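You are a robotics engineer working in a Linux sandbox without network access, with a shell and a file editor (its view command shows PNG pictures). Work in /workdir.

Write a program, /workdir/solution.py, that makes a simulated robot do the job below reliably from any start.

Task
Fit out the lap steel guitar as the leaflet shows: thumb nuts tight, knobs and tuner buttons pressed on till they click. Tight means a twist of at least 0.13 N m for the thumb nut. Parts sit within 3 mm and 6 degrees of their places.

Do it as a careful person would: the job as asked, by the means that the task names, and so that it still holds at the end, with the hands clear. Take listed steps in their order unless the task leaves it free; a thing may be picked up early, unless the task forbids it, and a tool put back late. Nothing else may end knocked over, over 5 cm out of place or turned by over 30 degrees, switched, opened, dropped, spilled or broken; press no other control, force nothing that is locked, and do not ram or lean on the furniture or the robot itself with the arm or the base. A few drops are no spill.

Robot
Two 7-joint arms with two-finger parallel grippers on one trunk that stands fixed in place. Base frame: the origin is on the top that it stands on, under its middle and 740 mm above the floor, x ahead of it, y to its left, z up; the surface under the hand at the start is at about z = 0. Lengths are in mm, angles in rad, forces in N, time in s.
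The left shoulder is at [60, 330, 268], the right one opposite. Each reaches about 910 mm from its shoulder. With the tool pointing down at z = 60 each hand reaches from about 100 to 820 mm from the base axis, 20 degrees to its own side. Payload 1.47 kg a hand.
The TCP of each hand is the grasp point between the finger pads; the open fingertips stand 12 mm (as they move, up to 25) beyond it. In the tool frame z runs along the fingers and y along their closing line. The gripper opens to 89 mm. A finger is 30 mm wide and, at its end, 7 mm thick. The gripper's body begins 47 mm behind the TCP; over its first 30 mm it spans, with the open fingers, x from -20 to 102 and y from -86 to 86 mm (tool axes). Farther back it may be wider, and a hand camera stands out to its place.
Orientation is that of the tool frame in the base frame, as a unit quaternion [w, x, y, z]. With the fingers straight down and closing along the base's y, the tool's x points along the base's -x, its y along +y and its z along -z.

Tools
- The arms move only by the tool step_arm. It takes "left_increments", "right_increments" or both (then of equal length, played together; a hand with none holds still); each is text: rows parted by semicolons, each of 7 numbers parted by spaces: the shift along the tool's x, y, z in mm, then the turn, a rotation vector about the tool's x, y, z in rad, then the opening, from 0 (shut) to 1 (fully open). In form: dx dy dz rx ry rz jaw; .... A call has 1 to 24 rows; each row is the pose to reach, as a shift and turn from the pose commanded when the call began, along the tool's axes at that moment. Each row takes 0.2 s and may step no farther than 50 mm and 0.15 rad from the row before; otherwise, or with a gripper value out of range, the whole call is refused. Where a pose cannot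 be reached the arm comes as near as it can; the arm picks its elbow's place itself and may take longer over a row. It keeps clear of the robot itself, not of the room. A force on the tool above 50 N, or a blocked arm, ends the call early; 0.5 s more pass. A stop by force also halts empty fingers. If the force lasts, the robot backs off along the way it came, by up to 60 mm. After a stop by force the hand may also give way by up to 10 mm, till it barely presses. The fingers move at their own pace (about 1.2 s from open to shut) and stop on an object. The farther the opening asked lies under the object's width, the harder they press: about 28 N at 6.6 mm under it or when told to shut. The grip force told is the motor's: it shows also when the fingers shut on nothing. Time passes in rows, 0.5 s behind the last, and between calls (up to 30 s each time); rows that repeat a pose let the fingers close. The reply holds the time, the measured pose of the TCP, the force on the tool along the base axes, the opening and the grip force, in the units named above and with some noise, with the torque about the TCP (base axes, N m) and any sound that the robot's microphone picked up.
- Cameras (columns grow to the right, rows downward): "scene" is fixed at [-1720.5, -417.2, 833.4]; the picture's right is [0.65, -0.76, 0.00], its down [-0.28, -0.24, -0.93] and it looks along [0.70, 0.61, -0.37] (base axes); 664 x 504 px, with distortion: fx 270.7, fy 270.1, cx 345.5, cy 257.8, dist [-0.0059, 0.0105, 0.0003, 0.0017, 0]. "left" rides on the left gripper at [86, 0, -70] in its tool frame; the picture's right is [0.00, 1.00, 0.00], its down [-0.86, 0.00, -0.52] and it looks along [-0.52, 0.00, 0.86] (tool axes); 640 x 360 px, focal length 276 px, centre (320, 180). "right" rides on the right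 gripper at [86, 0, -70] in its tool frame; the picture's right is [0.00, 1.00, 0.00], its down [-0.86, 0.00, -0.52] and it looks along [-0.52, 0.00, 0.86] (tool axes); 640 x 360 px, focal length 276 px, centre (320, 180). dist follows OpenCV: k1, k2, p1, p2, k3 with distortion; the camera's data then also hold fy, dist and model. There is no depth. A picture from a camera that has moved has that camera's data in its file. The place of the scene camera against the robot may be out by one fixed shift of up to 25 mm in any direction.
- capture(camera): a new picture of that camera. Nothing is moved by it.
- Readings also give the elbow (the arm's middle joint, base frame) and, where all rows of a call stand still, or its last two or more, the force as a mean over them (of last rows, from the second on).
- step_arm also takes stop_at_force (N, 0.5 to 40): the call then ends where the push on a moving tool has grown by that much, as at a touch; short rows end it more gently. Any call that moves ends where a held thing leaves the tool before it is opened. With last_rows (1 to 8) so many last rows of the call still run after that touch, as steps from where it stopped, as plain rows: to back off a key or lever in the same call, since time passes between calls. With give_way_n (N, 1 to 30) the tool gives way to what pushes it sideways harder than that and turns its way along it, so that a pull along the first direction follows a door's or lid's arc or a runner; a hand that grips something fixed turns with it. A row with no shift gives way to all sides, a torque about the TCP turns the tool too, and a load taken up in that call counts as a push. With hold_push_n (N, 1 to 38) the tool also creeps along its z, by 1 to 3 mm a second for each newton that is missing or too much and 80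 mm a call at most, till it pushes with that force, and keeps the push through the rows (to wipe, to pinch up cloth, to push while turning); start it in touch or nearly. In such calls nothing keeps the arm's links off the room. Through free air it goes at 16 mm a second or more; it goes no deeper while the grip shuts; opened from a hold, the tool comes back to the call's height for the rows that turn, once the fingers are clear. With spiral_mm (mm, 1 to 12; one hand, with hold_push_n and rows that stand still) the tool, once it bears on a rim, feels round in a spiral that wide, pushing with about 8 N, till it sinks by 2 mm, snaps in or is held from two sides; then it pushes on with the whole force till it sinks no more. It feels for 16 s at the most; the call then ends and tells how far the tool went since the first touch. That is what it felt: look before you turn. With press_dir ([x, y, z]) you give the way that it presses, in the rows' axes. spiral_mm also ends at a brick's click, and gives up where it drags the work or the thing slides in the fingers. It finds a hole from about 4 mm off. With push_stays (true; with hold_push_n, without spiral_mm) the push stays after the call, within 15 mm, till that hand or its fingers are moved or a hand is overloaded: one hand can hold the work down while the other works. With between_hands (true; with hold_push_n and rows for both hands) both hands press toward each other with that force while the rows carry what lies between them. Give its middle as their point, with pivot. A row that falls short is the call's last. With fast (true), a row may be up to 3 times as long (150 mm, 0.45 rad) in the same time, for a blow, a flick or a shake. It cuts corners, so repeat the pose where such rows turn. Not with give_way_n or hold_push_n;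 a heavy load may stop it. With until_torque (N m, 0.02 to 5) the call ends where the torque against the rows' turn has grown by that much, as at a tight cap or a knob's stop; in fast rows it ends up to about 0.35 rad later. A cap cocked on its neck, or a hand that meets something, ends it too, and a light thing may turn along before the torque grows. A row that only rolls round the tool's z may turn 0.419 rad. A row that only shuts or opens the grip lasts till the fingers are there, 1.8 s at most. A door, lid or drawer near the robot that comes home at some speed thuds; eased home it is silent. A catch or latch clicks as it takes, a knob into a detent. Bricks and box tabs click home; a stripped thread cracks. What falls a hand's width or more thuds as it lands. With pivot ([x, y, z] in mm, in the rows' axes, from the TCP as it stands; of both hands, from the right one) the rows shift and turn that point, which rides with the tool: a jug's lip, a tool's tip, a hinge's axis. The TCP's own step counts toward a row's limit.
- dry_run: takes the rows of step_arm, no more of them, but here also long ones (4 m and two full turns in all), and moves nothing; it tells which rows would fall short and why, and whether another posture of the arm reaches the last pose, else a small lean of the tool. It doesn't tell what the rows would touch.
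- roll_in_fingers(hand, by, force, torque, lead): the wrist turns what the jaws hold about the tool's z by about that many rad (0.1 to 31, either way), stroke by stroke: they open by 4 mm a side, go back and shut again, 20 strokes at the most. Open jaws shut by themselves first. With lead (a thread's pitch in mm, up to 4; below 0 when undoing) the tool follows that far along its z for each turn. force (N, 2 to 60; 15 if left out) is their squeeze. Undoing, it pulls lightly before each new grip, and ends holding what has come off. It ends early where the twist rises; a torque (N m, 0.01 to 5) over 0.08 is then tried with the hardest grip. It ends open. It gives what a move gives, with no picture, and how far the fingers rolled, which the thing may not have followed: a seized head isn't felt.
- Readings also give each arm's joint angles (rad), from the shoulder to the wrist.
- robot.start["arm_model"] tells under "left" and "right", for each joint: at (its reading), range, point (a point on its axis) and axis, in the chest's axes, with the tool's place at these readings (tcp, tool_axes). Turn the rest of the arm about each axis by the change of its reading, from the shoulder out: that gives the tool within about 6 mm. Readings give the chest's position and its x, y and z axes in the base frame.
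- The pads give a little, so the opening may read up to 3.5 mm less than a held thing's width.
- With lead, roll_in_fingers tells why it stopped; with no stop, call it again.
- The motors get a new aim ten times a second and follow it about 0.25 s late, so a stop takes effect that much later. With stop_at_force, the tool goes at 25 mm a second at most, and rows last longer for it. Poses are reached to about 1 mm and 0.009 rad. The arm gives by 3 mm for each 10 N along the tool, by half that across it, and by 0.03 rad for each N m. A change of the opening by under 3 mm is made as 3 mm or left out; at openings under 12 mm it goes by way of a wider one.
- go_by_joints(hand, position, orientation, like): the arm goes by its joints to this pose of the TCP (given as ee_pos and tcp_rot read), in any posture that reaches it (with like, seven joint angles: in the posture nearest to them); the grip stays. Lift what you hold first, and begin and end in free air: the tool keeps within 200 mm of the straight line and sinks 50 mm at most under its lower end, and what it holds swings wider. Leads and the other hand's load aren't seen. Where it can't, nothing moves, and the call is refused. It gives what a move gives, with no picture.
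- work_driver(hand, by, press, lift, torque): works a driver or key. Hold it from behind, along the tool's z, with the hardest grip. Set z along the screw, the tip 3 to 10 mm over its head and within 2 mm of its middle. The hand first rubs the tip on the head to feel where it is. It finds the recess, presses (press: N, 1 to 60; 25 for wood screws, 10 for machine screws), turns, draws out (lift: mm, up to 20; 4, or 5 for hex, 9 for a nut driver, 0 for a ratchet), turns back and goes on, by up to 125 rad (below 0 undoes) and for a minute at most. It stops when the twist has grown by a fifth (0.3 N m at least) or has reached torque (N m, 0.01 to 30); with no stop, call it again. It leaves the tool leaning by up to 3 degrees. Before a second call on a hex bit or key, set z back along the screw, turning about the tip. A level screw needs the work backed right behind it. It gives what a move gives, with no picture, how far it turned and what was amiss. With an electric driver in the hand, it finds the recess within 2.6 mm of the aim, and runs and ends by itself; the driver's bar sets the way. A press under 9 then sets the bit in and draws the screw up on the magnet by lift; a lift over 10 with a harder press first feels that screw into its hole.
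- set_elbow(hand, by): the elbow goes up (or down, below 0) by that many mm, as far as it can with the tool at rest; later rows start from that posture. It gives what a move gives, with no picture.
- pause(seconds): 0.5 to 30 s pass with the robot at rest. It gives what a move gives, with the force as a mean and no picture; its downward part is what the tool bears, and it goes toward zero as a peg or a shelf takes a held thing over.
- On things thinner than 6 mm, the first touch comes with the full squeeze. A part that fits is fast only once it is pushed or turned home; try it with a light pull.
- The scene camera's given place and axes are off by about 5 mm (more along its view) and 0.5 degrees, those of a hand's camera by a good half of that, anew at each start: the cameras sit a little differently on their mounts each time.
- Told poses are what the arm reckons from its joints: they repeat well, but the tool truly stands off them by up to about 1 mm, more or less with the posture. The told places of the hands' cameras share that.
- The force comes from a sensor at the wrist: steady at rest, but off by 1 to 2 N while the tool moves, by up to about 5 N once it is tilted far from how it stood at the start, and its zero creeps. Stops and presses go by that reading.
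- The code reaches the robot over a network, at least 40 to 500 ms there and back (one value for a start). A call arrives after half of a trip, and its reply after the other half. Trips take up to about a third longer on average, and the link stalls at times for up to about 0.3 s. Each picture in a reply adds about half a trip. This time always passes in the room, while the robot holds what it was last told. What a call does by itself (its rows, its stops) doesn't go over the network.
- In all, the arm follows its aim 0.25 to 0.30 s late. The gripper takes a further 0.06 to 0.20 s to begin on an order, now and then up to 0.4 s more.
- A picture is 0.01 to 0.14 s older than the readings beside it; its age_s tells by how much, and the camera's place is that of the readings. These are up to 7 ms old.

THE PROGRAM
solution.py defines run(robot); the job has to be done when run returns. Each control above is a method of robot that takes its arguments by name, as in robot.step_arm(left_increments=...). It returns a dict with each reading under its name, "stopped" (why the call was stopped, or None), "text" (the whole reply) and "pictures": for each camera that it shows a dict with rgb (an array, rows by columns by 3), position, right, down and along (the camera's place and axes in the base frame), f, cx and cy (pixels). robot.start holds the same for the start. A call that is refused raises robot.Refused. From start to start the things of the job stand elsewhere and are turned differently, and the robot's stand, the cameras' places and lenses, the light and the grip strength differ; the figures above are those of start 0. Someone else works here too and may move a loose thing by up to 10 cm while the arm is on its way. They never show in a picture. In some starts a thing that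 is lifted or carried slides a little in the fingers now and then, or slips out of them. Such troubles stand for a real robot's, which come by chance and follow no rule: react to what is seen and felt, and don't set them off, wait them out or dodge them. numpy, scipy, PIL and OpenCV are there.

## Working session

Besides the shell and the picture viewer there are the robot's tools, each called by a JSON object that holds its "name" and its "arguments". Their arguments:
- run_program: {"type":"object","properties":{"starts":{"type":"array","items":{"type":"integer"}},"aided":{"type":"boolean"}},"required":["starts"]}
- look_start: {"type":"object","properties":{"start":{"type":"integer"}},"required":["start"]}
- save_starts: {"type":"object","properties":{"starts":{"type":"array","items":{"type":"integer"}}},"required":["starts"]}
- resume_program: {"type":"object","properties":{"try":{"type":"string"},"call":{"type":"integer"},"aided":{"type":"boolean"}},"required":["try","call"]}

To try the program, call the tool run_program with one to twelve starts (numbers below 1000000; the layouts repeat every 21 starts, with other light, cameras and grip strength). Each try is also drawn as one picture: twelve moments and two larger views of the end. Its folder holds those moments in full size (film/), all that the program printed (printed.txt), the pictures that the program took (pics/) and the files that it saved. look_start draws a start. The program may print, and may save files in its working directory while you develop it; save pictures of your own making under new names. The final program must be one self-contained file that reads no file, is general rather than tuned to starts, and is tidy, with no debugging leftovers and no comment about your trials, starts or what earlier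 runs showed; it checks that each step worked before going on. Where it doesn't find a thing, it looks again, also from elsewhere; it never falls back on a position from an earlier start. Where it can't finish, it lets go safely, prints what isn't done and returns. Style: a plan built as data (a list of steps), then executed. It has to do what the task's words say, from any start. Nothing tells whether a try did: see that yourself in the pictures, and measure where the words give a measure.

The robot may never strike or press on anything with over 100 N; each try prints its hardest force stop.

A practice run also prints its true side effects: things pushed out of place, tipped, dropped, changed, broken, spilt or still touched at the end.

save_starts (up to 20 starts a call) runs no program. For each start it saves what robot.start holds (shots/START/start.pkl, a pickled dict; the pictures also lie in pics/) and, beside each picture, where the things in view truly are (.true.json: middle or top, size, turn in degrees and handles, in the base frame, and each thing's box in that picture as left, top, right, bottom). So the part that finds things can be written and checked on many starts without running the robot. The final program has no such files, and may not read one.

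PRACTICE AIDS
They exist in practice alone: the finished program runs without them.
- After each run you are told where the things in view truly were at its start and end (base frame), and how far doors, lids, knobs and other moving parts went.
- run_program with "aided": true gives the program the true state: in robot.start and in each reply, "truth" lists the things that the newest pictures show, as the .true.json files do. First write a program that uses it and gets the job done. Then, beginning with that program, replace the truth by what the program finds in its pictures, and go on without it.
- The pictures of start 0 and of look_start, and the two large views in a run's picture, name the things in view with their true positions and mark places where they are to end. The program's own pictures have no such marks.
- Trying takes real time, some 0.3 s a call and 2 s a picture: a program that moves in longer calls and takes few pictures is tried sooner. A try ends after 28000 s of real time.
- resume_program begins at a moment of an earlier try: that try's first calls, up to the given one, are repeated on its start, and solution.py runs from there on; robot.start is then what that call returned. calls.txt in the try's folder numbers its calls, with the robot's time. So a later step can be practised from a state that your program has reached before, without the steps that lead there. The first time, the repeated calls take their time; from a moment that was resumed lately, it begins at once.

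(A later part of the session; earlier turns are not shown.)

```bash
cd /workdir; cat src/d_arm.py
```

```text
# -------------------------------------------------------------------------------------------------------- arms

STIFFNESS = 2.3  # N for each mm that the tool is commanded into a surface below it
CLEAR_HEIGHT = 76.0  # what travels, fingers or part, stays this high: above all that stands on the body


class Trouble(Exception):
    """Something went wrong in a way that a fresh look and another try may mend."""


class Refusal(Trouble):
    """The robot would not make a move."""


class Chain:
    """The joints of one arm, as the robot describes them at the start."""

    def __init__(self, start, side):
        model = start["arm_model"][side]
        chest = frame(np.array(start["chest axes"]).T, start["chest position"])
        self.sign = 1 if side == "right" else -1
        self.zero, (self.low, self.high) = np.array(model["at"]), np.array(model["range"]).T
        self.points, self.axes = apply(chest, model["point"]), np.array(model["axis"]) @ chest[:3, :3].T
        self.tool = chest @ frame(Rotation.from_matrix(np.array(model["tool_axes"]).T).as_matrix(), model["tcp"])
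        self.shoulder = self.points[0]

    def forward(self, joints):
        """The tool's pose, and for each joint a point on its axis and the axis."""
        T, points, axes = np.eye(4), [], []
        turns = Rotation.from_rotvec(self.axes * (joints - self.zero)[:, None]).as_matrix()
        for point, axis, turn in zip(self.points, self.axes, turns):
            points.append(T[:3, :3] @ point + T[:3, 3])
            axes.append(T[:3, :3] @ axis)
            T = T @ frame(turn, point - turn @ point)
        return T @ self.tool, np.array(points), np.array(axes)

    def posture(self, tool):
        """Elbow-up joint angles (rad) for a tool pose, with the elbow swung aside only if need be; or None."""
        wrist = apply(tool, [0, 0, -247]) - self.shoulder
        if not 160 < np.linalg.norm(wrist) < 700:
            return None
        bearing = self.sign * math.atan2(wrist[1], wrist[0])
        roll = bearing - self.sign * math.radians(yaw_of(tool))
        for swing in (0, 0.3, -0.3, 0.7, -0.7, 1.1, -1.1):
            joints = self.solve(tool, np.array([bearing - 0.8 * swing, -0.2, swing, 2.2, 0, 1.1, roll]))
            if joints is None or joints[3] > self.high[3] + 0.12:
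                break
            if self.allows(joints):
                return joints
        return None

    def allows(self, joints):
        return (joints > self.low + 0.08).all() and (joints < self.high - 0.03).all()

    def sweep(self, a, b):
        """The tool's poses on the way from one posture to another."""
        return [self.forward(joints)[0] for joints in np.linspace(a, b, 3 + int(np.abs(b - a).max() / 0.07))]

    def legs(self, a, b):
        """Postures up to b, close enough to each other for the tool to keep near the straight line."""
        path = np.array([T[:3, 3] for T in self.sweep(a, b)])
        bow = np.linalg.norm(path - np.linspace(path[0], path[-1], len(path)), axis=1).max()
        if bow < 150 and path[:, 2].min() > min(path[0, 2], path[-1, 2]) - 30:
            return [b]
        return self.legs(a, (a + b) / 2) + self.legs((a + b) / 2, b)

    def solve(self, tool, joints):
        for _ in range(20):
            T, points, axes = self.forward(joints)
            error = np.r_[(tool[:3, 3] - T[:3, 3]) / 300, rotation_rad(tool @ inverse(T))]
            if np.abs(error).max() < 1e-3:
                joints[6] = (joints[6] + np.pi) % (2 * np.pi) - np.pi
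                return joints
            rates = np.vstack([np.cross(axes, T[:3, 3] - points).T / 300, axes.T]) * [1, 1, 0, 1, 1, 1, 1]
            step = rates.T @ np.linalg.solve(rates @ rates.T + 1e-3 * np.eye(6), error)
            joints = joints + step * min(1, 0.5 / np.abs(step).max())
        return None


class Arm:
    """One arm with its hand and camera. Moves are given in the base frame, and start from the measured pose."""

    def __init__(self, robot, side):
        self.robot, self.side, self.chain = robot, side, Chain(robot.start, side)
        self.outward = -self.chain.sign
        self.mount, self.table_colour = CAMERA, None
        self.camera_bias, self.bias_samples = np.zeros(3), []
        self.load, self.parked, self.clicked = None, False, False
        self.read(robot.start)
        self.jaw = self.opening

    def read(self, reply):
        w, x, y, z = reply[f"{self.side}_tcp_rot"]
        self.pose = frame(Rotation.from_quat([x, y, z, w]).as_matrix(), reply[f"{self.side}_ee_pos"])
        self.joints = np.array(reply[f"{self.side}_joint angles"], float)
        self.opening = float(reply[f"{self.side}_opening"])
        self.force = np.array(reply[f"{self.side}_wrist_force"], float)
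        self.time = reply["time"]

    def call(self, control, **arguments):
        try:
            reply = getattr(self.robot, control)(**arguments)
        except self.robot.Refused as refusal:
            raise Refusal(f"{control} was refused: {refusal}") from None
        if reply.get(f"{self.side}_ee_pos") is not None:
            self.read(reply)
        sounds = " ".join(row for row in reply["text"].splitlines() if row.startswith("heard"))
        self.clicked = self.clicked or "snap" in sounds or "click" in sounds
        if self.load and ("left the tool" in reply["text"] or self.opening < self.load.width - 4.5):
            grip, self.load = self.load, None
            grip.part.pose, grip.part.lost = self.pose @ inverse(grip.hold), True
            raise Trouble("the part slipped out of the fingers")
        return reply

    def rows(self, poses):
        steps = [inverse(self.pose) @ T for T in poses]
        text = ";".join(" ".join(f"{v:.4f}" for v in (*T[:3, 3], *rotation_rad(T), self.jaw / FULL_OPENING))
                        for T in steps)
        return {f"{self.side}_increments": text}

    def follow(self, poses, **options):
        """Runs through the poses. Tells whether it got to the end without a stop."""
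        reply = self.call("step_arm", **self.rows(poses[:24]), **options)
        if "out of reach" in reply["text"] and max(offset(self.pose, poses[:24][-1])) > 2.5:
            raise Trouble("a pose was out of reach")
        return not reply["stopped"] and (len(poses) <= 24 or self.follow(poses[24:], **options))

    def move(self, goal, step=30.0, **options):
        return self.follow(straight(self.pose, goal, step), **options)

    def shift(self, by, step=30.0, **options):
        return self.move(shifted(self.pose, by), step, **options)

    def rise(self, way, height=CLEAR_HEIGHT):
        """Backs away along the given direction till the fingers and their load are at the height."""
        lowest = apply(self.pose, self.outline())[:, 2].min()
        if lowest < height - 2 and not self.shift(way * (height - lowest) / way[2], 20):
            raise Trouble("the hand was stopped on its way up")

    def outline(self):
        """Points on the fingers and on their load, in the tool frame."""
        load = [apply(inverse(self.load.hold), self.load.part.shape.skin[::5])] if self.load else []
        return np.vstack([finger_skin(round(self.opening))[::3], *load])

    def mirrored(self, x, y, z, heading, lean):
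        """This hand's counterpart to a pose of the left hand."""
        return tool_pose(x, self.outward * y, z, self.outward * heading, lean)

    def reaches(self, goal):
        return "every row" in self.call("dry_run", **self.rows(straight(self.pose, goal, 12.0)[-24:]))["text"]

    def set_jaw(self, opening):
        opening = min(opening, FULL_OPENING)
        if abs(opening - self.jaw) > 1:
            self.jaw = opening
            self.follow([self.pose])

    def go(self, goal, joints):
        """Goes to a posture by the joints or, where the robot will not do that, along the same way in rows."""
        x, y, z, w = Rotation.from_matrix(goal[:3, :3]).as_quat().tolist()
        try:
            arrived = not self.call("go_by_joints", hand=self.side, position=goal[:3, 3].tolist(),
                                    orientation=[w, x, y, z], like=joints.tolist())["stopped"]
        except Refusal:
            stops = [self.pose, *self.chain.sweep(self.joints, joints)[1:-1], goal]
            arrived = self.follow([T for a, b in zip(stops, stops[1:]) for T in straight(a, b, 45.0)])
        if not arrived:
            raise Trouble("a move was stopped")

    def look(self):
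        view = View(self, self.call("capture", camera=self.side)["pictures"][self.side])
        self.bias_samples.append(view.told[:3, 3] - self.pose[:3, 3])
        self.camera_bias = np.median(self.bias_samples[:7], 0)
        self.pose = view.tool
        return view


def straight(start, goal, step):
    """Poses on the straight way from start to goal, at most `step` mm and 0.14 rad apart."""
    change = np.r_[goal[:3, 3] - start[:3, 3], rotation_rad(goal @ inverse(start))]
    count = max(1, math.ceil(np.linalg.norm(change[:3]) / step), math.ceil(np.linalg.norm(change[3:]) / 0.14))
    return [nudged(start, change * (i + 1) / count, start[:3, 3]) for i in range(count)]
```

```bash
cd /workdir; cat src/e_planner.py
```

```text
# ---------------------------------------------------------------------------------------------------- planning

NO_WAY = math.inf
RELAY_COST = 40  # of each time that a fallen part has to be set down and taken anew
LEANS = (-55, 36)  # any farther, and the palm or the camera meets the table


@dataclass(eq=False)
class Part:
    shape: Shape
    pose: np.ndarray
    lost: bool = False  # if so, the pose is where it was last
    inspected: bool = False  # whether it was seen from close by, and from several sides

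    @property
    def solids(self):
        return placed(self.pose, self.shape.solids)

    @property
    def upright(self):
        return tilt_of(self.pose) < 0.8


@dataclass(eq=False)
class Grip:
    arm: Arm
    part: Part
    hold: np.ndarray  # the tool's pose in the part's frame
    width: float
    slant: float  # how far from straight up the hand backs away; a leaning hand has to come in from its side
    cost: float
    relays: int = 0  # how often the part must be set down and taken anew before it can go to its seat
    leaves: np.ndarray = None  # for a fallen part, its pose over a spot of the table when this grip lets it go
    opening: float = 0.0

    def __post_init__(self):
        self.origin = self.part.pose

    @property
    def tool(self):
        return self.part.pose @ self.hold

    @property
    def way(self):
        return pose(yaw=yaw_of(self.tool), pitch=self.slant)[:3, 2]

    @property
    def start(self):
        """The pose from which the hand sets in."""
        lowest = apply(self.tool, finger_skin(round(self.opening)))[:, 2].min()
        return shifted(self.tool, self.way * max(CLEAR_HEIGHT - lowest, 30) / self.way[2])

    def lowest(self, T):
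        """The height of the lowest point of part and fingers, with the part at T."""
        return min(apply(T, self.part.shape.skin)[:, 2].min(),
                   apply(T @ self.hold, finger_skin(round(self.width)))[:, 2].min() - 0.7)

    def above(self, T):
        """The tool's pose that keeps the held part clear above the pose T."""
        return shifted(T, UP * max(CLEAR_HEIGHT - self.lowest(T), 15)) @ self.hold


def alike(shape, T):
    """All the poses in which the shape is the same as at T."""
    return [T @ pose(yaw=yaw) for yaw in range(0, 360, shape.repeat or 15)]


def upright_grips(arm, part):
    shape = part.shape
    length, width, height = shape.size
    if shape.round:
        sides = [(turn, width, 0, 0) for turn in range(0, 360, 15)]
        sides += [(turn, width, along, 2 * along) for turn in range(0, 360, 30) for along in (4, 8)]
    else:
        sides = [(turn, width, share * length, abs(share) * length / 5)
                 for turn in (0, 180) for share in (0, 0.1, -0.1, 0.2, -0.2, 0.3, -0.3)]
        sides += [(turn, length, 0, 4) for turn in (90, 270) if length < FULL_OPENING - 4]
    for turn, span, along, cost in sides:
        for lean in (0, 15, 25, 35) if shape.round else (0, 10, -10, 20, -20, 30):
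            corner = FINGER_HALF_WIDTH * math.sin(math.radians(abs(lean)))
            if shape.round:
                rise = along * math.tan(math.radians(lean))
                free_height = max(shape.grip_height, corner + 1 + rise)  # how much of its side the pads leave bare
                if free_height > 0.7 * height:
                    continue
                tips = pose(yaw=turn) @ pose(along, 0, free_height - rise)
            else:
                tips = pose(along, 0, shape.grip_height + corner, turn) @ pose(x=-6 * np.sign(lean))
            hold = tips @ tool_pose(0, 0, 0, 0, lean) @ pose(z=-fingertip(span))
            yield Grip(arm, part, hold, span, 1.4 * lean, cost + abs(lean) * (0.1 if shape.round else 0.2 + 2 / height),
                       relays=int(shape.round and lean + along > 0))


def fallen_grips(arm, part):
    """Grips on a part that lies tilted, on its side or upside down.

    A hand that takes it leaning one way, and sets it down leaning the other, turns it by up to a quarter.
    """
    shape = part.shape
    first = yaw_of(part.pose, 2 if shape.round else 0)
    for heading in first + np.arange(0, 360, 30 if shape.round and abs(part.pose[2, 2]) > 0.9 else 90):
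        T = inverse(pose(*apply(part.pose, shape.middle)[:2], 0, heading)) @ part.pose
        points = apply(T, shape.skin)
        length, width, _ = np.ptp(points, axis=0)
        pitch = math.degrees(math.atan2(T[0, 2], T[2, 2]))
        for lean in (0, 25, -25, 35, -52) if width < FULL_OPENING - 4 else ():
            wanted = -pitch if abs(pitch) < 100 else -90 * np.sign(lean) * (length < 45)
            turn = np.clip(lean + wanted, *LEANS) - lean
            turn = turn if abs(T[1, 2]) < 0.7 and abs(turn - wanted) < 10 else 0
            low_corner = min(length / 2 - 3, 22 - length / 2) if abs(turn) > 60 else 5
            aside = length / 4 if length > 45 else 8 * (turn == 0)
            for along, depth in product({0, aside, -aside}, (0, 0.35)):
                section = points[np.abs(points[:, 0] - along) < 16]
                (_, left, bottom), (_, right, top) = section.min(0), section.max(0)
                tips = tool_pose(along + np.sign(lean) * low_corner, (left + right) / 2,
                                 max(bottom, 0) + max(1, depth * (top - bottom)), 0, lean)
                hold = inverse(T) @ tips @ pose(-np.sign(lean) * FINGER_HALF_WIDTH, 0, -fingertip(right - left))
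                leaves = pose(pitch=turn) @ T
                relays = 1 + round(tilt_of(leaves) / 90)
                cost = abs(lean) / 10 + 12 * abs(along) / length + 8 * depth + tilt_of(leaves) / 15
                slant = 0 if abs(turn) > 20 else 1.4 * np.clip(lean, -25, 25)
                grip = Grip(arm, part, hold, right - left, slant, cost + RELAY_COST * relays, relays)
                grip.leaves = shifted(leaves, -np.r_[apply(leaves, shape.middle)[:2], grip.lowest(leaves)])
                yield grip


def possible_grips(arms, part):
    return [grip for arm in arms for grip in (upright_grips if part.upright else fallen_grips)(arm, part)]


def posture_cost(arm, tool):
    joints = arm.chain.posture(tool)
    if joints is None:
        return NO_WAY
    points = arm.chain.forward(joints)[1]
    forearm = np.linspace(points[3], points[5], 8)
    if clearance(ROBOT[np.abs(ROBOT[:, 10] - points[0, 1]) > 100], forearm[2:], 60) < 55:
        return NO_WAY
    hand = apply(tool, [[0, 0, 0], [0, 0, -170], [0, 0, -260]])
    from_other_arm = (np.linalg.norm(hand[:, :2] - points[0, :2] * [1, -1], axis=1) - [150, 193, 193]).min()
    if from_other_arm < 0:
        return NO_WAY
    reach = np.linalg.norm(points[5] - points[0])
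    return (6 * abs(joints[2]) + 0.5 * abs(joints[6]) + 4 * max(0, abs(joints[6]) - 2.5) + max(0, reach - 450) / 40
            + max(0, 40 - from_other_arm) / 5)


def room_cost(tool, start, opening, obstacles):
    """How tight it gets for the hand on the straight way from `start` to `tool`. The robot keeps wide of itself."""
    fingers, palm = apply(tool, finger_skin(round(opening))), apply(tool, PALM_SKIN)
    beside = obstacles[tops(obstacles) > fingers[:, 2].min() - 0.3]
    room, from_robot = 8.0, 30.0
    for back in np.outer((0, 0.1, 0.25, 0.5, 1), start[:3, 3] - tool[:3, 3]):
        from_robot = min(from_robot, clearance(ROBOT, fingers + back), clearance(ROBOT, palm + back, 45) - 15)
        room = min(room, from_robot + 10, clearance(beside, fingers + back, 8),
                   clearance(joined(obstacles, TABLE), palm + back, 13) - 5)
        if room < 1.2:
            return NO_WAY
    return 0.15 * (8 - room) ** 2 + 0.1 * (30 - from_robot) ** 2


def pick_cost(grip, obstacles):
    """The cost of taking the part with this grip. Sets the grip's opening to the best one."""
    grip.opening = min(grip.width + 16, FULL_OPENING)
    cost = posture_cost(grip.arm, grip.tool)
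    if cost == NO_WAY:
        return cost
    start = grip.start
    cost += 0.5 * posture_cost(grip.arm, start)
    cost += 5 * hidden(obstacles, top_layer(grip.part.shape, grip.part.pose), (start @ CAMERA)[:3, 3]).mean()
    options = [(room_cost(grip.tool, start, opening, obstacles) + extra, opening)
               for opening, extra in ((grip.opening, 0), (min(grip.width + 9, FULL_OPENING), 2))]
    extra, grip.opening = min(options)
    return cost + extra


def placing(grip, poses, obstacles):
    """The cost of the best of the poses for the part to be set down in, and that pose."""
    options = sorted((posture_cost(grip.arm, T @ grip.hold), i) for i, T in enumerate(poses))
    best = NO_WAY, None
    for cost, i in options:
        if cost >= best[0]:
            break
        start = grip.above(poses[i])
        cost += room_cost(poses[i] @ grip.hold, start, min(grip.width + 8, FULL_OPENING), obstacles)
        if cost < best[0] and grip.arm.chain.posture(start) is not None:
            best = cost, poses[i]
    return best


def best_grip(grips, seat, obstacles, detour):
    """The cost of the cheapest grip on a part, that grip, and the pose in which it takes the part to its seat.

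    The pose is None if the part has to be set down and taken anew first, which costs `detour` more.
    """
    best, seatings = (NO_WAY, None, None), {}
    for grip in sorted(grips, key=lambda g: g.cost):
        if grip.cost >= best[0]:
            break
        shape, onward, goal = grip.part.shape, NO_WAY, None
        if not grip.relays:
            kind = grip.arm if shape.round else grip
            if kind not in seatings:
                seatings[kind] = (*placing(grip, alike(shape, seat), obstacles), grip.hold)
            onward, goal, hold = seatings[kind]
            goal = goal if goal is None else goal @ hold @ inverse(grip.hold)
        if onward > detour:
            onward, goal = detour, None
        if grip.cost + onward < best[0]:
            cost = grip.cost + onward + pick_cost(grip, obstacles)
            best = (cost, grip, goal) if cost < best[0] else best
    return best


def onward_cost(grip, T, arms, seat, obstacles):
    """The cost of going on toward the seat after this grip has let the part go at T."""
    shape = grip.part.shape
    if tilt_of(T) < 45:
        grips = possible_grips(arms, Part(shape, pose(*T[:3, 3] * [1, 1, grip.leaves is None], yaw_of(T))))
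        return best_grip([g for g in grips if g.cost < 0.5], seat, obstacles, NO_WAY)[0]
    part = Part(shape, shifted(T, -apply(T, shape.skin)[:, 2].min() * UP))
    grips = [g for g in possible_grips(arms, part) if g.relays < grip.relays]
    return best_grip(grips, seat, obstacles, 0)[0] - RELAY_COST * (grip.relays - 1) - 5


def free_spot(grip, arms, seat, obstacles, area, rests):
    """A pose on the table, or on one of the rests, where this grip can leave the part for a better one."""
    shape, plain = grip.part.shape, grip.leaves is None
    leaves = pose() if plain else grip.leaves
    spots = [pose(x, y, 0, yaw) for x in np.arange(area[0], area[2], 25) for y in np.arange(area[1], area[3], 25)
             for yaw in ([0] if shape.round and plain else range(0, 360, 45))]
    spine = apply(leaves, np.linspace(-0.5, 0.5, 5)[:, None] * [shape.size[0] - shape.size[1], 0, 0] + shape.middle)

    def dislike(spot):
        room = distances(obstacles, apply(spot, spine * [1, 1, 0] + [0, 0, 5])).min() - shape.size[1] / 2
        cramped = sum(max(240 - math.dist(spot[:2, 3], arm.chain.shoulder[:2]), 0) for arm in arms)
        way = math.dist(spot[:2, 3], grip.part.pose[:2, 3]) + math.dist(spot[:2, 3], seat[:2, 3])
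        return NO_WAY if room < 10 else way + 40 * max(40 - room, 0) + 10 * cramped

    ranked = sorted(((dislike(spot), spot) for spot in spots), key=lambda option: option[0])[:400]
    on_rests = [rest @ pose(yaw=yaw - yaw_of(leaves)) for rest in rests for yaw in (0, 180)]
    best, tried = (NO_WAY, None), 0
    for spot in on_rests + [spot for rank, spot in ranked if rank < NO_WAY]:
        if best[0] < 5 + tried / 2 or tried > 80:
            break
        cost, goal = placing(grip, alike(shape, spot) if shape.round and plain else [spot @ leaves], obstacles)
        if cost < best[0]:
            cost += onward_cost(grip, goal, arms, seat, obstacles)
            best, tried = (cost, goal) if cost < best[0] else best, tried + 1
    return best[1]


def way_out(part, arms, obstacles):
    """How to drag a part that no hand can grip into the open: an arm, its pose on top of the part, and the shift."""
    points, middle = apply(part.pose, part.shape.skin), apply(part.pose, part.shape.middle)
    tall = obstacles[tops(obstacles) > points[:, 2].max() - 3]
    ways = [pose(yaw=yaw)[:3, 0] for yaw in range(0, 360, 30)]
    ways = [way for way in ways if clearance(tall, points + 6 * way) > min(clearance(tall, points) - 0.5, 2)]
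    ways.sort(key=lambda way: -clearance(tall, points + 35 * way) - clearance(ROBOT, points + 35 * way, 120) / 4)
    for way in ways[:5]:
        best = NO_WAY, None, None
        for ahead, arm, heading, lean in product((0, 6, 12), arms, range(0, 360, 30), (0, 15, 30)):
            x, y, z = points[np.argmin(np.linalg.norm(points - middle - ahead * way - 40 * UP, axis=1))]
            T = tool_pose(x, y, z + 0.26 * lean, heading, lean) @ pose(z=-fingertip(0))
            cost = ahead / 3 + lean / 3 + posture_cost(arm, T)
            if cost < best[0]:
                cost += sum(room_cost(T, shifted(T, by), 0, obstacles) for by in (60 * UP, 35 * way))
                cost += posture_cost(arm, shifted(T, 35 * way))
                best = (cost, arm, T) if cost < best[0] else best
        if best[0] < NO_WAY:
            return best[1], best[2], 35 * way
    raise Trouble(f"there is no room to get at the {part.shape.name}")


def winding_way(chain, first, last, free):
    """Postures from first to last, found by growing ways out from both at random till two of them can be joined."""
    rng, ways = np.random.default_rng(0), ([[first]], [[last]])
    ends_ahead = [chain.forward(joints)[0][0, 3] for joints in (first, last)]
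    for turn in range(900):
        ours, theirs = ways[turn % 2], ways[1 - turn % 2]
        way = ours[rng.integers(len(ours))]
        T = chain.forward(way[-1])[0]
        T = nudged(T, rng.normal([0, 0, 15, 0, 0, 0], [45, 45, 25, 0.12, 0.12, 0.45]), T[:3, 3])
        joints = chain.posture(T) if tilt_of(T) > 120 and T[0, 3] > min(ends_ahead) - 50 else None
        if joints is not None and free(way[-1], joints):
            ours.append([*way, joints])
            other = min(theirs, key=lambda other: np.linalg.norm(other[-1] - joints))
            if free(joints, other[-1]):
                return [*ours[-1], *other[::-1]][::-1 if turn % 2 else 1]
    raise Trouble("there is no clear way for the hand")


def route(arm, goal, obstacles):
    """Stops, as (pose, joint angles), that bring the hand and its load to the goal without touching anything."""
    chain, last = arm.chain, arm.chain.posture(goal)
    if last is None:
        raise Trouble("a pose is out of reach")
    fingers, palm = arm.outline(), PALM_SKIN[::2]
    wanted = [(obstacles, np.vstack([fingers, palm]), 7), (ROBOT, fingers, 27), (ROBOT, palm, 40)]
    limits = [(solids, points, min(margin, *[clearance(solids, apply(T, points), 50) - 2 for T in (arm.pose, goal)]))
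              for solids, points, margin in wanted]

    def free(a, b):
        return all(clearance(solids, apply(T, points), least + 1) > least
                   for T in chain.sweep(a, b)[:0:-1] for solids, points, least in limits)

    front = chain.posture(arm.mirrored(320, 220, 220, 0, 0))
    off, onto = (chain.posture(shifted(T, 45 * UP)) for T in (arm.pose, goal))
    for detour in [[], [onto], [off], [off, onto], [off, front, onto]]:
        postures = [arm.joints, *[joints for joints in detour if joints is not None], last]
        if all(map(free, postures, postures[1:])):
            break
    else:
        postures = winding_way(chain, arm.joints, last, free)
        for i in range(len(postures) - 2, 0, -1):
            if free(postures[i - 1], postures[i + 1]):
                del postures[i]
    stops = [joints for a, b in zip(postures, postures[1:]) for joints in chain.legs(a, b)]
    return [(chain.forward(joints)[0], joints) for joints in stops[:-1]] + [(goal, last)]


def viewpoints(arm, point, distance, obstacles):
    """Up to three poses of the hand, at a distance from a point, in which its camera sees that from different sides."""
    options = []
    for heading, lean in product(range(0, 360, 30), (15, 0, -15)):
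        T = tool_pose(*point, heading, lean) @ pose(x=-15, z=-distance)
        cost = (15 - lean) / 10 + 20 * hidden(obstacles, np.array([point]), (T @ CAMERA)[:3, 3])[0]
        options.append((cost + posture_cost(arm, T) + room_cost(T, T, 0, obstacles), T))
    chosen = []
    for cost, T in sorted(options, key=lambda option: option[0]):
        if cost < NO_WAY and all(offset(T @ CAMERA, other @ CAMERA)[0] > 0.45 * (distance + 70) for other in chosen):
            chosen.append(T)
    return chosen[:3]
```

```bash
cd /workdir; sed -n 1,340p src/f_job.py
```

```text
# -------------------------------------------------------------------------------------------------------- plan


@dataclass(eq=False)
class Step:
    shape: Shape
    seat: np.ndarray  # the part's final pose on the body
    entry: float  # how far above its seat the part first meets what it goes onto
    rest: float = 0.0  # how far above its seat it stays until it is fastened
    fasten: str = None
    needs: Shape = None

    def __str__(self):
        return f"the {self.shape.name} at ({self.seat[0, 3]:.0f}, {self.seat[1, 3]:.0f}) on the body"


PLAN = [
    Step(FRETBOARD, pose(0, 32.5, 40, 90), entry=6),
    Step(NUT_BAR, pose(0, 245, 32), entry=8),
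    Step(PICKUP, pose(0, -273, 26), entry=14),
    Step(PLATE, pose(64, -247, 40, 90), entry=16),
    Step(SURROUND, pose(0, -273, 40), entry=15, needs=PICKUP),
    Step(BRIDGE, pose(0, -337, 40), entry=20),
    *[Step(THUMB_NUT, pose(x, y, 52), entry=8, rest=6.5, fasten="screw", needs=BRIDGE) for x, y in STUDS],
    *[Step(KNOB, pose(x, y, 45), entry=11, rest=0.6, fasten="press", needs=PLATE) for x, y in POTS],
    *[Step(BUTTON, pose(x, y, 49), entry=11, rest=1.2, fasten="press") for x, y in TUNERS],
]

# Viewpoints are (x, y, z, heading, lean) of the left hand; the right hand takes their mirror images.
PARKING = (260, 540, 260, 40, 0)
VIEWPOINTS = [[(290, y, 230, 0, -10) for y in (450, 300, 150, 0)],
              [(350, 520, 210, 30, 0), (340, 370, 200, -25, -10), (330, 220, 200, 25, -5), (300, 70, 200, -25, 0)],
              [(380, 480, 300, 0, -20), (400, 260, 300, 0, -15), (390, 40, 300, -20, -20)]]
SEARCH_ORDER = [FRETBOARD, SURROUND, PICKUP, BRIDGE, PLATE, NUT_BAR, KNOB, THUMB_NUT, BUTTON]
TABLE_AREA, RELAY_AREA = (-40, -640, 620, 660), (100, -400, 340, 400)
LEVELS = (0, 12, 18, 40, 46)  # the tops on which a part may stand: table, rests, what lies on them, body, fretboard
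ATTEMPTS, PASSES = 6, 3
TIME_LIMIT = 4500.0  # s
TIGHT_TORQUE, THREAD_PITCH = 0.2, 1.0  # N m, mm
HARDEST_PRESS = 40.0
SEATED = 2.6  # a part that seems to stay higher than this above its seat has caught on something


# ------------------------------------------------------------------------------------------------------- bench


def around(T, reach):
    return (*(T[:2, 3] - reach), *(T[:2, 3] + reach))


def locate_twice(shape, guess, view, others, narrow, wide, axes=np.eye(3)):
    """The sighting close to the guess, unless one farther off fits clearly better."""
    close = locate(shape, guess, [view], others, narrow, axes)
    far = locate(shape, locate(shape, guess, [view], others, wide, axes).pose, [view], others, narrow, axes)
    return far if far.fit > close.fit + 0.07 and far.share > 0.6 * close.share else close


class Bench:
    """What is known about the things on the table. It is kept up to date from the pictures."""

    def __init__(self):
        self.body, self.backdrop, self.scenery = None, joined(), joined()
        self.loose, self.fitted, self.rests = [], {}, {}

    def parts(self, without=None):
        return [part for part in [*self.loose, *self.fitted.values()] if part is not without and not part.lost]

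    def things(self, without=None):
        """The solids of all that stands on the table or on the body."""
        body = [] if self.body in (None, without) else [self.body]
        return joined(ROBOT, self.scenery, *[part.solids for part in body + self.parts(without)])

    def obstacles(self, without=None):
        return joined(self.things(without), self.backdrop)

    def at_hand(self, shape):
        return [part for part in self.loose if part.shape is shape and not part.lost]

    def missing(self, shape):
        return sum(step.shape is shape and step not in self.fitted for step in PLAN) - len(self.at_hand(shape))

    def add(self, part):
        """Takes note of a part that was found. One that sits on a free seat counts as fitted."""
        for step in PLAN:
            if step.shape is part.shape and step not in self.fitted and part.upright:
                for seat in alike(part.shape, self.body.pose @ step.seat):
                    x, y, z = (inverse(seat) @ part.pose)[:3, 3]
                    in_line = part.shape.round or offset(seat, part.pose)[1] * part.shape.size[0] < 200
                    if in_line and math.hypot(x, y) < 2 and -2 < z < step.rest + 2:
                        self.fitted[step] = part
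                        return
        self.loose.append(part)

    def find_body(self, views, others):
        guesses = patches(BODY, pose(), views, [view.uncovered(others) for view in views], (100, -700, 760, 700), 2)
        sightings = [locate(BODY, guess, views, others, [8, 8, 0.02, 0.01, 0.01, 1.2]) for guess in guesses]
        sightings = [locate(BODY, s.pose, views, others, [2, 2, 0.02, 0.01, 0.01, 0.3]) for s in sightings]
        return max(sightings, key=lambda s: s.fit * min(s.share, 1), default=Sighting(pose()))

    def take_body(self, T):
        self.body = Part(BODY, T)
        self.backdrop = placed(T if T[0, 0] > 0 else T @ pose(yaw=180), BACKDROP)

    def find_bystanders(self, views):
        for shape in BYSTANDERS:
            for sighting in find(shape, views, self.things(), (100, -760, 620, 760), [0]):
                self.scenery = joined(self.scenery, placed(sighting.pose, shape.solids))

    def find_parts(self, views):
        """Finds the parts that stand as they were laid out: upright, on the table or on their rests."""
        for shape in filter(self.missing, SEARCH_ORDER):
            levels = [0] if shape.stand is None else [12, 0]
            for sighting in find(shape, views, self.obstacles(), TABLE_AREA, levels, self.missing(shape)):
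                self.loose.append(Part(shape, sighting.pose))
                if sighting.pose[2, 3] > 6:
                    self.rests[shape] = [sighting.pose]
                    self.scenery = joined(self.scenery, placed(shifted(sighting.pose, -12 * UP), shape.stand))

    def can_lie(self, shape, T):
        """Whether a part could lie so: on something, and not in anything."""
        points = apply(T, shape.skin)
        exposed = points[distances(placed(self.body.pose, HOLLOWS), points).min(0) > 2]
        in_parts = distances(joined(*[part.solids for part in self.parts()]), apply(T, shape.core)) < -0.7
        return (distances(joined(TABLE, ROBOT, placed(self.body.pose, BULK)), exposed).min(initial=0) > -3
                and in_parts.any(0).mean() < 0.25 and clearance(joined(TABLE, self.things()), points - 4 * UP) < 0)

    def candidates(self, shape, views, area, hints=()):
        """Sightings at different places, the best first, of what may be an unknown part of the shape lying anyhow."""
        kept = []
        for sighting in find_fallen(shape, views, self.obstacles(), area, hints):
            taken = joined(*[placed(other.pose, shape.solids) for other in kept])
            if (sighting.score > 0.35 and self.can_lie(shape, sighting.pose)
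                    and clearance(taken, apply(sighting.pose, shape.core)) > -1):
                kept.append(sighting)
        return kept

    def follow_neighbours(self, part, views):
        """Corrects the poses of the loose parts around a part. Any of them may have been moved into the hand's way."""
        for other in self.parts(part):
            if other in self.loose and math.dist(other.pose[:2, 3], part.pose[:2, 3]) < 190:
                shape, others = other.shape, self.things(other)
                found = [locate(shape, other.pose, views, others, lying_spread(shape, 1))]
                if found[0].score < 0.55 and other.upright:
                    found += find(shape, views, others, around(other.pose, 110), [0])
                if found[-1].score > 0.55:
                    other.pose = found[-1].pose

    def follow_loose(self, part, view):
        """Corrects the pose of a loose part from a near view. The part is lost if it is gone."""
        shape, others = part.shape, self.things(part)
        in_view = len(view.visible(moved(part.pose, shape.edges), others)) > 0.45 * shape.edges_in_view
        unmoved = locate(shape, part.pose, [view], others, lying_spread(shape, 1))
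        poses = [unmoved.pose] * bool(unmoved.score > 0.35)
        if part.upright:
            levels = [part.pose[2, 3]] + [0] * bool(part.pose[2, 3] > 1)
            found = find(shape, [view], others, around(part.pose, 130), levels, 2, [part.pose])
            poses = [frame(part.pose[:3, :3], T[:3, 3]) if shape.round else T
                     for sighting in found for T in alike(shape, sighting.pose)] or poses
        nearest = min(poses, key=lambda T: sum(offset(T, part.pose)), default=None)
        if nearest is not None and (in_view or offset(nearest, part.pose)[0] < 15):
            part.pose = nearest
        else:
            part.lost = in_view

    def follow_held(self, grip, view):
        """Corrects how a part sits in the fingers, and tells whether it was seen there. What slides, slides down."""
        part, tool = grip.part, view.tool
        guess, narrow = tool @ inverse(grip.hold), [0.7, 0.3, 0.4, 0.2, 0.7, 0.3]
        if max(offset(guess, locate(part.shape, guess, [view], joined(), narrow, tool[:3, :3]).pose)) > 1.1:
            narrow = [0.7, 0.3, 3, 0.2, 1.5, 0.3]
        sighting = locate_twice(part.shape, guess, view, joined(), narrow, [5, 0.3, 5, 0.2, 7, 0.3], tool[:3, :3])
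        part.pose = sighting.pose if sighting.fit > 0.35 else guess
        grip.hold = inverse(part.pose) @ tool
        return sighting.fit > 0.35

    def follow_body(self, view):
        """Corrects the pose of the body, and with it those of the parts on it."""
        others = self.things(self.body)
        on_body = [moved(inverse(self.body.pose) @ part.pose, part.shape.edges) for part in self.fitted.values()]
        guitar = replace(BODY, edges=[BODY.edges, *on_body], solids=[BODY.solids])
        sighting = locate_twice(guitar, self.body.pose, view, others, [1.2, 1.2, 0.3, 0.03, 0.03, 0.15],
                                [7, 7, 0.3, 0.03, 0.03, 1])
        if sighting.fit < 0.4:
            sighting = self.find_body([view], others)
        if sighting.fit < 0.4:
            raise Trouble("the body is not to be seen")
        guess = self.body.pose if offset(sighting.pose, self.body.pose)[0] < 3 else sighting.pose
        others = joined(others, *[swollen(part.solids, 3) for part in self.fitted.values()])
        sighting = locate(BODY_MARKS, guess, [view], others, [0.8, 0.8, 0.3, 0.03, 0.03, 0.1])
        level = pose(*sighting.pose[:3, 3], yaw_of(sighting.pose))
        for part in self.fitted.values():
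            part.pose = level @ inverse(self.body.pose) @ part.pose
        self.body.pose = level

    def in_place(self, step, view):
        """Whether the view shows the step's part where it was put."""
        part = self.fitted[step]
        sighting = locate(part.shape, part.pose, [view], self.things(part), [1, 1, 1, 1, 1, 0.7])
        away = np.linalg.norm(apply(sighting.pose, part.shape.core) - apply(part.pose, part.shape.core), axis=1).max()
        return sighting.fit > 0.4 and sighting.share > 0.3 and away < 3 and offset(sighting.pose, part.pose)[1] < 5


# --------------------------------------------------------------------------------------------------------- job


class Job:
    """Carries out the steps of the plan. One arm works at a time while the other stays parked."""

    def __init__(self, robot):
        self.arms = [Arm(robot, side) for side in ("left", "right")]
        self.bench = Bench()
        self.fastened, self.sought_in_vain = set(), set()
        self.last_grip, self.shunned = None, []

    # ---- getting about

    def check_time(self):
        if max(arm.time for arm in self.arms) > TIME_LIMIT:
            raise Trouble("time is up")

    def travel(self, arm, goal):
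        away, turn = offset(arm.pose, goal)
        if away < 100 and turn < 4:
            if not arm.move(goal):
                raise Trouble("a move was stopped")
            return
        hands = [placed(other.pose, PALM) for other in self.arms if other is not arm]
        for stop in route(arm, goal, joined(TABLE, self.bench.obstacles(arm.load and arm.load.part), *hands)):
            arm.go(*stop)

    def park(self, arm):
        if not arm.parked:
            self.travel(arm, arm.mirrored(*PARKING))
            arm.parked = True

    def bring(self, arm, goal):
        for other in self.arms:
            if other is not arm:
                self.park(other)
        arm.parked = False
        self.travel(arm, goal)

    def clear_out(self):
        """Parks both arms, in the order that works."""
        for arm in self.arms * 2:
            with suppress(Trouble):
                self.park(arm)

    # ---- looking

    def look_from(self, arm, poses):
        """Views from those of the poses that the hand gets to, each taken only when it is asked for."""
        for T in poses:
            self.check_time()
            with suppress(Trouble):
                arm.set_jaw(0)
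                self.bring(arm, T)
                yield arm.look()

    def look_about(self, round_number, arms):
        points = VIEWPOINTS[round_number % len(VIEWPOINTS)]
        return [view for arm in arms for view in self.look_from(arm, [arm.mirrored(*point) for point in points])]

    def look_at(self, shape, T, distance=115):
        """Views from several sides of the place where a part is, or where it would land."""
        x, y, z = apply(T, shape.middle)
        options = [(arm, viewpoints(arm, (x, y, np.clip(z, 10, 55)), distance + max(shape.size) / 5,
                                    self.bench.obstacles())) for arm in self.arms]
        return self.look_from(*min(options, key=lambda option: (-len(option[1]), option[0].parked)))

    def survey(self, round_number):
        """Finds the body and the parts, and with the body's help how each camera sits on its hand."""
        bench = self.bench = Bench()
        self.clear_out()
        views = self.look_about(round_number, self.arms)
        for arm in self.arms:
            arm.table_colour = table_colour([view for view in views if view.arm is arm])
        sighting = bench.find_body(views, ROBOT)
        if sighting.fit < 0.2:
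            raise Trouble("the body was not found")
        bench.take_body(sighting.pose)

        ends, near = sorted(apply(sighting.pose, [[15, -290, 125], [0, 325, 125]]).tolist(), key=lambda p: p[1]), []
        for arm, end in zip(self.arms[::-1], ends):
            near += self.look_from(arm, [tool_pose(*end, heading) for heading in (-70, 0, 70)])
        for doubt in (3.5, 1):
            bench.body.pose = calibrate(BODY, bench.body.pose, near + views, ROBOT, doubt)
        fits = [locate(BODY, bench.body.pose, [view], ROBOT, [0.5, 0.5, 0.3, 0.03, 0.03, 0.05]).fit for view in near]
        if sum(fit > 0.45 for fit in fits) < 5:
            raise Trouble("the views of the body do not agree")
        bench.find_bystanders(views)
        bench.find_parts(views)
        if any(map(bench.missing, SEARCH_ORDER)):
            bench.find_parts(views + self.look_about(round_number + 1, self.arms))

    def inspect(self, shape, T):
        """Looks closely for a part of the shape near the pose T. Tells whether it found one."""
        bench, views = self.bench, list(self.look_at(shape, T))
        for sighting in bench.candidates(shape, views, around(T, 50 + max(shape.size) / 2), [T])[:1] if views else []:
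            if sighting.score > SURE and sighting.evidence > 0.15:
                part = Part(shape, levelled(shape, sighting, views, bench.things(), LEVELS), inspected=True)
                bench.add(part)
                bench.follow_neighbours(part, views)
                return True
        return False

    def seek(self, shape, views, area):
        """Follows up the best signs of a part of the shape in the views. Tells whether it found one."""
        return bool(views) and any(self.inspect(shape, s.pose) for s in self.bench.candidates(shape, views, area)[:3])

    def search(self, step):
        """Looks for lost parts near where they were and, if the step has no part then, all over the table."""
        bench, shape = self.bench, step.shape
        for part in [part for part in bench.loose if part.lost and part.shape is shape]:
            bench.loose.remove(part)
            if not self.inspect(shape, part.pose):
                self.seek(shape, list(self.look_at(shape, part.pose, 190)), around(part.pose, 250))
        for round_number, arm in product(range(len(VIEWPOINTS)), sorted(self.arms, key=lambda arm: arm.parked)):
            if not (step in bench.fitted or bench.at_hand(shape) or shape in self.sought_in_vain):
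                self.seek(shape, self.look_about(round_number, [arm]), TABLE_AREA)
        if not (step in bench.fitted or bench.at_hand(shape)):
            self.sought_in_vain.add(shape)
            raise Trouble(f"no {shape.name} was found")

    # ---- taking

    def best_grip_on(self, part, step):
        grips = []
        for grip in possible_grips(self.arms, part):
            failures = sum(1 / (1 + (max(offset(T, grip.tool)) / 12) ** 2)
                           for arm, T in self.shunned if arm is grip.arm)
            grip.cost += 2.5 * grip.arm.parked + 50 * failures
            if failures < 1.8:
                grips.append(grip)
        cost, grip, goal = best_grip(grips, self.bench.body.pose @ step.seat, self.bench.obstacles(part),
                                     12 if step.shape.round else 25)
        in_the_way = part.pose[2, 3] > 30
        return cost - 200 * in_the_way, grip, goal
```

```bash
cd /workdir; sed -n 341,700p src/f_job.py
```

```text
    def spot_for(self, grip, step):
        bench = self.bench
        return free_spot(grip, self.arms, bench.body.pose @ step.seat, bench.obstacles(grip.part), RELAY_AREA,
                         bench.rests.get(step.shape, []))

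    def choose(self, step):
        """The best grip on a part for the step, if any, and the part's pose on the body: None if it needs a regrip."""
        for _ in range(6):
            _, grip, goal = min((self.best_grip_on(part, step) for part in self.bench.at_hand(step.shape)),
                                key=lambda option: option[0])
            if goal is not None:
                return grip, inverse(self.bench.body.pose) @ goal
            if grip is None or grip.part.upright or self.spot_for(grip, step) is not None:
                break
            self.shunned.append((grip.arm, grip.tool))
        return grip, None

    def drag_clear(self, part):
        """Presses on top of a part with shut fingers and draws it away from what is in the hand's way."""
        arm, T, by = way_out(part, self.arms, self.bench.obstacles())
        arm.set_jaw(0)
        self.bring(arm, shifted(T, max(CLEAR_HEIGHT + fingertip(0) + 8 - T[2, 3], 15) * UP))
        if not arm.move(shifted(T, -5 * UP), 5, stop_at_force=3) and offset(arm.pose, T)[0] < 6:
            arm.shift(by, 3, hold_push_n=6, press_dir=(-arm.pose[2, :3]).tolist())
            part.pose = shifted(part.pose, by)
        arm.rise(UP)

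    def still_there(self, grip, view, leeway):
        """Tells whether the view shows the part within the leeway (mm and degrees) of where it was."""
        before = grip.part.pose
        self.bench.follow_loose(grip.part, view)
        if grip.part.lost:
            self.shunned.append((grip.arm, grip.tool))
        return not grip.part.lost and max(offset(before, grip.part.pose)) < leeway

    def get_ready(self, grip):
        """Brings the open hand to where it sets in. Tells whether the grip is still good; shuns one out of reach."""
        arm = grip.arm
        with suppress(Trouble):
            arm.set_jaw(grip.opening)
            self.bring(arm, grip.start)
            view = arm.look()
            if not self.still_there(grip, view, 4):
                return False
            self.bench.follow_neighbours(grip.part, [view])
            if pick_cost(grip, self.bench.obstacles(grip.part)) == NO_WAY:
                return False
            arm.set_jaw(grip.opening)
            arm.move(grip.start)
            if arm.reaches(grip.tool):
                return True
        self.shunned.append((arm, grip.tool))
        return False

    def take(self, grip):
        """Picks a part up. Tells False, with the hand clear, if the part does not lie where it was thought to."""
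        arm, self.last_grip = grip.arm, grip
        if not arm.move(grip.tool, 5, stop_at_force=5):
            if offset(arm.pose, grip.tool)[0] > 2.5:
                raise Trouble("the fingers met something on the way down")
            arm.shift(0.7 * UP)
        if not self.still_there(grip, arm.look(), 2.5):
            arm.rise(grip.way)
            return False

        arm.set_jaw(0)
        if not -4 < arm.opening - grip.width < 1.5:
            arm.set_jaw(grip.opening)
            raise Trouble("the fingers did not close on the part")
        x, _, z = (inverse(grip.tool) @ arm.pose)[:3, 3]
        grip.hold = grip.hold @ pose(x, 0, z)
        arm.load = grip
        arm.rise(grip.way)
        return True

    def fit(self, step):
        """Gets a part for the step into a hand that can bring it to its seat, and sets it in."""
        for _ in range(10):
            self.check_time()
            self.search(step)
            if step in self.bench.fitted:
                return
            grip, seat = self.choose(step)
            if grip is None:
                part = self.bench.at_hand(step.shape)[0]
                part.lost = True
                if part.inspected:
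                    self.drag_clear(part)
            elif self.get_ready(grip) and self.take(grip):
                if seat is not None:
                    return self.set_in(step, grip, seat)
                self.set_aside(grip, step)
        raise Trouble(f"the {step.shape.name} could not be got into a good grip")

    # ---- setting down

    def lower(self, grip, T, entry, rest=0.0):
        """Lowers a held part toward the pose T till it bears on something. Tells how far above its rest it stays."""
        arm = grip.arm
        near = shifted(T, (entry + 3) * UP) @ grip.hold
        arm.move(grip.above(T))
        if arm.move(near, 5, stop_at_force=4) and offset(arm.pose, near)[0] > 0.3:
            arm.move(near)
        for force in (3, 8, 13):
            arm.move(shifted(T, (rest - 6) * UP) @ grip.hold, 1.5, stop_at_force=force)
            gap = (arm.pose @ inverse(grip.hold))[2, 3] - T[2, 3] - rest
            if gap < 1.2 or (force > 3 and gap + rest > entry - 1):
                break
        return gap

    def let_go(self, grip):
        arm = grip.arm
        grip.part.pose, arm.load = arm.pose @ inverse(grip.hold), None
        arm.set_jaw(grip.width + 8)
        arm.rise(grip.way, CLEAR_HEIGHT + 8)

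    def put_down(self, grip, T):
        """Leaves a held part at the pose T. One that is let go tilted has to be looked at anew."""
        part = grip.part
        self.bring(grip.arm, grip.above(T))
        if self.lower(grip, T, entry=3) > 4:
            raise Trouble("the part met something on its way down")
        self.let_go(grip)
        if grip.leaves is None:
            part.pose = pose(*part.pose[:2, 3], T[2, 3], yaw_of(part.pose))
        else:
            part.lost = True

    def set_aside(self, grip, step):
        """Puts a held part down on a free spot."""
        shape, as_taken, view = grip.part.shape, grip.hold, grip.arm.look()
        self.bench.follow_held(grip, view)
        self.bench.follow_neighbours(grip.part, [view])
        if shape.round and offset(as_taken, grip.hold)[1] < 12:  # so small a tilt rights itself
            grip.hold = nudged(grip.hold, np.r_[0, 0, 0, rotation_rad(as_taken @ inverse(grip.hold))], shape.middle)
        spot = self.spot_for(grip, step)
        if spot is None:
            raise Trouble("there is no free spot on the table")
        self.put_down(grip, spot)

    def put_down_here(self, grip):
        grip.arm.shift(-grip.lowest(grip.arm.pose @ inverse(grip.hold)) * UP, 5, stop_at_force=4)
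        self.let_go(grip)

    def line_up(self, grip, seat):
        """Brings a held part over its seat. A long part hides the body, and is held to one side for the look."""
        bench, arm = self.bench, grip.arm
        aside = [-75 * (grip.part.shape.size[0] > 200), 0, 0]
        for _ in range(4):
            outlook = shifted(grip.above(bench.body.pose @ seat), aside)
            self.bring(arm, outlook)
            view = arm.look()
            if not bench.follow_held(grip, view):
                raise Trouble("the part does not sit in the fingers as it should")
            bench.follow_body(view)
            if max(offset(outlook, shifted(grip.above(bench.body.pose @ seat), aside))) < 5:
                return
        raise Trouble("the part and its seat do not keep still")

    def set_in(self, step, grip, seat):
        bench, arm = self.bench, grip.arm
        arm.clicked = False
        for attempt in range(4):
            self.line_up(grip, seat)
            T = bench.body.pose @ seat
            gap = self.lower(grip, T, step.entry, step.rest)
            if gap > SEATED and attempt:
                arm.follow([arm.pose] * 2, hold_push_n=8, spiral_mm=3)
                gap = (arm.pose @ inverse(grip.hold))[2, 3] - T[2, 3] - step.rest
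            if self.start_thread(grip) if step.fasten == "screw" else gap < SEATED:
                break
            arm.rise(UP)
        else:
            raise Trouble(f"the {step.shape.name} does not go onto its seat")
        self.let_go(grip)
        bench.loose.remove(grip.part)
        bench.fitted[step], grip.part.pose = grip.part, shifted(T, step.rest * UP)
        self.fastened.discard(step)
        if step.fasten == "press" and arm.clicked:
            self.fastened.add(step)
        self.check(step, [arm.look()])

    def check(self, step, views=()):
        """Gives a view, one of these or a new one, that shows the step's part in its place. Else the part is lost."""
        bench, part = self.bench, self.bench.fitted[step]

        def all_views():
            yield from views
            yield from self.look_at(part.shape, part.pose)

        for view in all_views():
            with suppress(Trouble):
                bench.follow_body(view)
            if bench.in_place(step, view):
                return view
        part.lost = True
        bench.loose.append(bench.fitted.pop(step))
        raise Trouble(f"the {step.shape.name} is not in its place")

    # ---- fastening

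    def start_thread(self, grip):
        """Turns a held nut a little way onto its stud. Tells whether it then withstands a light pull."""
        arm = grip.arm
        nut = arm.pose @ inverse(grip.hold)
        arm.follow([nut @ pose(yaw=-turn) @ grip.hold for turn in range(8, 137, 8)], hold_push_n=3)
        return not arm.shift(5 * UP, 0.8, stop_at_force=3)

    def over(self, step, tips, opening):
        """Brings a hand over a fitted part. Gives it, and its pose with the fingertips `tips` mm above the seat."""
        part, seat, options = self.bench.fitted[step], self.bench.body.pose @ step.seat, []
        for arm in self.arms:
            cost, T = placing(next(upright_grips(arm, part)), alike(part.shape, seat), self.bench.obstacles(part))
            options.append((cost + 10 * arm.parked, arm, T))
        _, arm, T = min(options, key=lambda option: option[0])
        if T is None:
            raise Trouble(f"there is no room for the hand at the {part.shape.name}")
        x, y, z = seat[:3, 3]
        self.bring(arm, tool_pose(x, y, CLEAR_HEIGHT + 8 + fingertip(opening), yaw_of(T)))
        arm.set_jaw(opening)
        return arm, tool_pose(x, y, z + tips + fingertip(opening), yaw_of(T))

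    def screw(self, step):
        """Turns a nut down its stud till the twist has risen to the torque."""
        arm, T = self.over(step, step.rest + step.shape.size[2] / 2, step.shape.size[0] + 8)
        for _ in range(6):
            if not arm.move(frame(arm.pose[:3, :3], T[:3, 3]), 5, stop_at_force=5):
                raise Trouble("the fingers met something on the way to the nut")
            reply = arm.call("roll_in_fingers", hand=arm.side, by=31, force=15, torque=TIGHT_TORQUE,
                             lead=THREAD_PITCH / 2)
            arm.jaw = arm.opening
            if reply["stopped"]:
                break
            T[2, 3] = max(T[2, 3] - 3, step.seat[2, 3] + 9 + fingertip(arm.opening))
        arm.rise(UP, CLEAR_HEIGHT + 8)
        if "twist" not in (reply["stopped"] or ""):
            raise Trouble("the nut did not come tight")
        return arm

    def press(self, step):
        """Presses on top of a part with shut fingers till it clicks, and takes off any sideways push meanwhile."""
        arm, T = self.over(step, step.shape.size[2], 0)
        unloaded, pushed, arm.clicked = arm.force, np.zeros(3), False
        if arm.move(shifted(T, -5 * UP), 2, stop_at_force=3) or arm.pose[2, 3] - T[2, 3] > step.rest + 3:
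            raise Trouble("the top of the part is not where it should be")
        for _ in range(12):
            force = arm.force - unloaded
            if arm.clicked or force[2] > HARDEST_PRESS:
                break
            push = np.r_[0.25 * force[:2], -min(7, HARDEST_PRESS + 3 - force[2]) / STIFFNESS]
            arm.shift(push)
            pushed += push
        arm.shift(5 * UP - pushed, 8)
        arm.rise(UP, CLEAR_HEIGHT + 8)
        if not arm.clicked:
            raise Trouble("no click was heard")
        return arm

    # ---- the steps

    def done(self, step):
        return step in self.bench.fitted and (not step.fasten or step in self.fastened)

    def carry_out(self, step):
        self.shunned = []
        for attempt in range(ATTEMPTS):
            try:
                self.check_time()
                if attempt and step in self.bench.fitted:
                    self.check(step)
                if step not in self.bench.fitted:
                    self.fit(step)
                if not self.done(step):
                    arm = getattr(self, step.fasten)(step)
                    self.fastened.add(step)
                    self.bench.fitted[step].pose = self.bench.body.pose @ step.seat
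                    self.check(step, [arm.look()])
                return
            except Trouble as trouble:
                print(f"Trouble with {step}: {trouble}.")
                self.recover(step)
                if step.shape in self.sought_in_vain:
                    return

    def recover(self, step):
        """Gets the hands up and empty. The grip that failed is shunned, and its part is looked at anew."""
        grip, self.last_grip = self.last_grip, None
        if grip:
            self.shunned.append((grip.arm, grip.origin @ grip.hold))
        for arm in self.arms:
            for unload in (lambda held: self.set_aside(held, step), lambda held: self.put_down(held, held.origin),
                           self.put_down_here):
                with suppress(Trouble):
                    arm.rise(-arm.pose[:3, 2])
                with suppress(Trouble):
                    if arm.load:
                        unload(arm.load)
        if grip and grip.part in self.bench.loose:
            grip.part.lost = True

    def review(self):
        """Looks over the guitar once more, since work on one part may have disturbed another."""
        views = []
        for step in list(self.bench.fitted):
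            if not any(self.bench.in_place(step, view) for view in views):
                with suppress(Trouble):
                    views.append(self.check(step))

    def work(self):
        """Runs through the plan, and again for what is left undone."""
        for round_number in range(len(VIEWPOINTS)):
            try:
                self.survey(round_number)
                break
            except Trouble as trouble:
                print(f"Trouble with the survey: {trouble}.")
        else:
            return
        for _ in range(PASSES):
            self.sought_in_vain.clear()
            for step in PLAN:
                if not self.done(step) and all(self.done(other) for other in PLAN if other.shape is step.needs):
                    self.carry_out(step)
            self.review()
            if all(map(self.done, PLAN)):
                return


def run(robot):
    job = Job(robot)
    job.work()
    job.clear_out()
    print("\n".join(f"Not done: {step}." for step in PLAN if not job.done(step)) or "The guitar is fitted out.")
```

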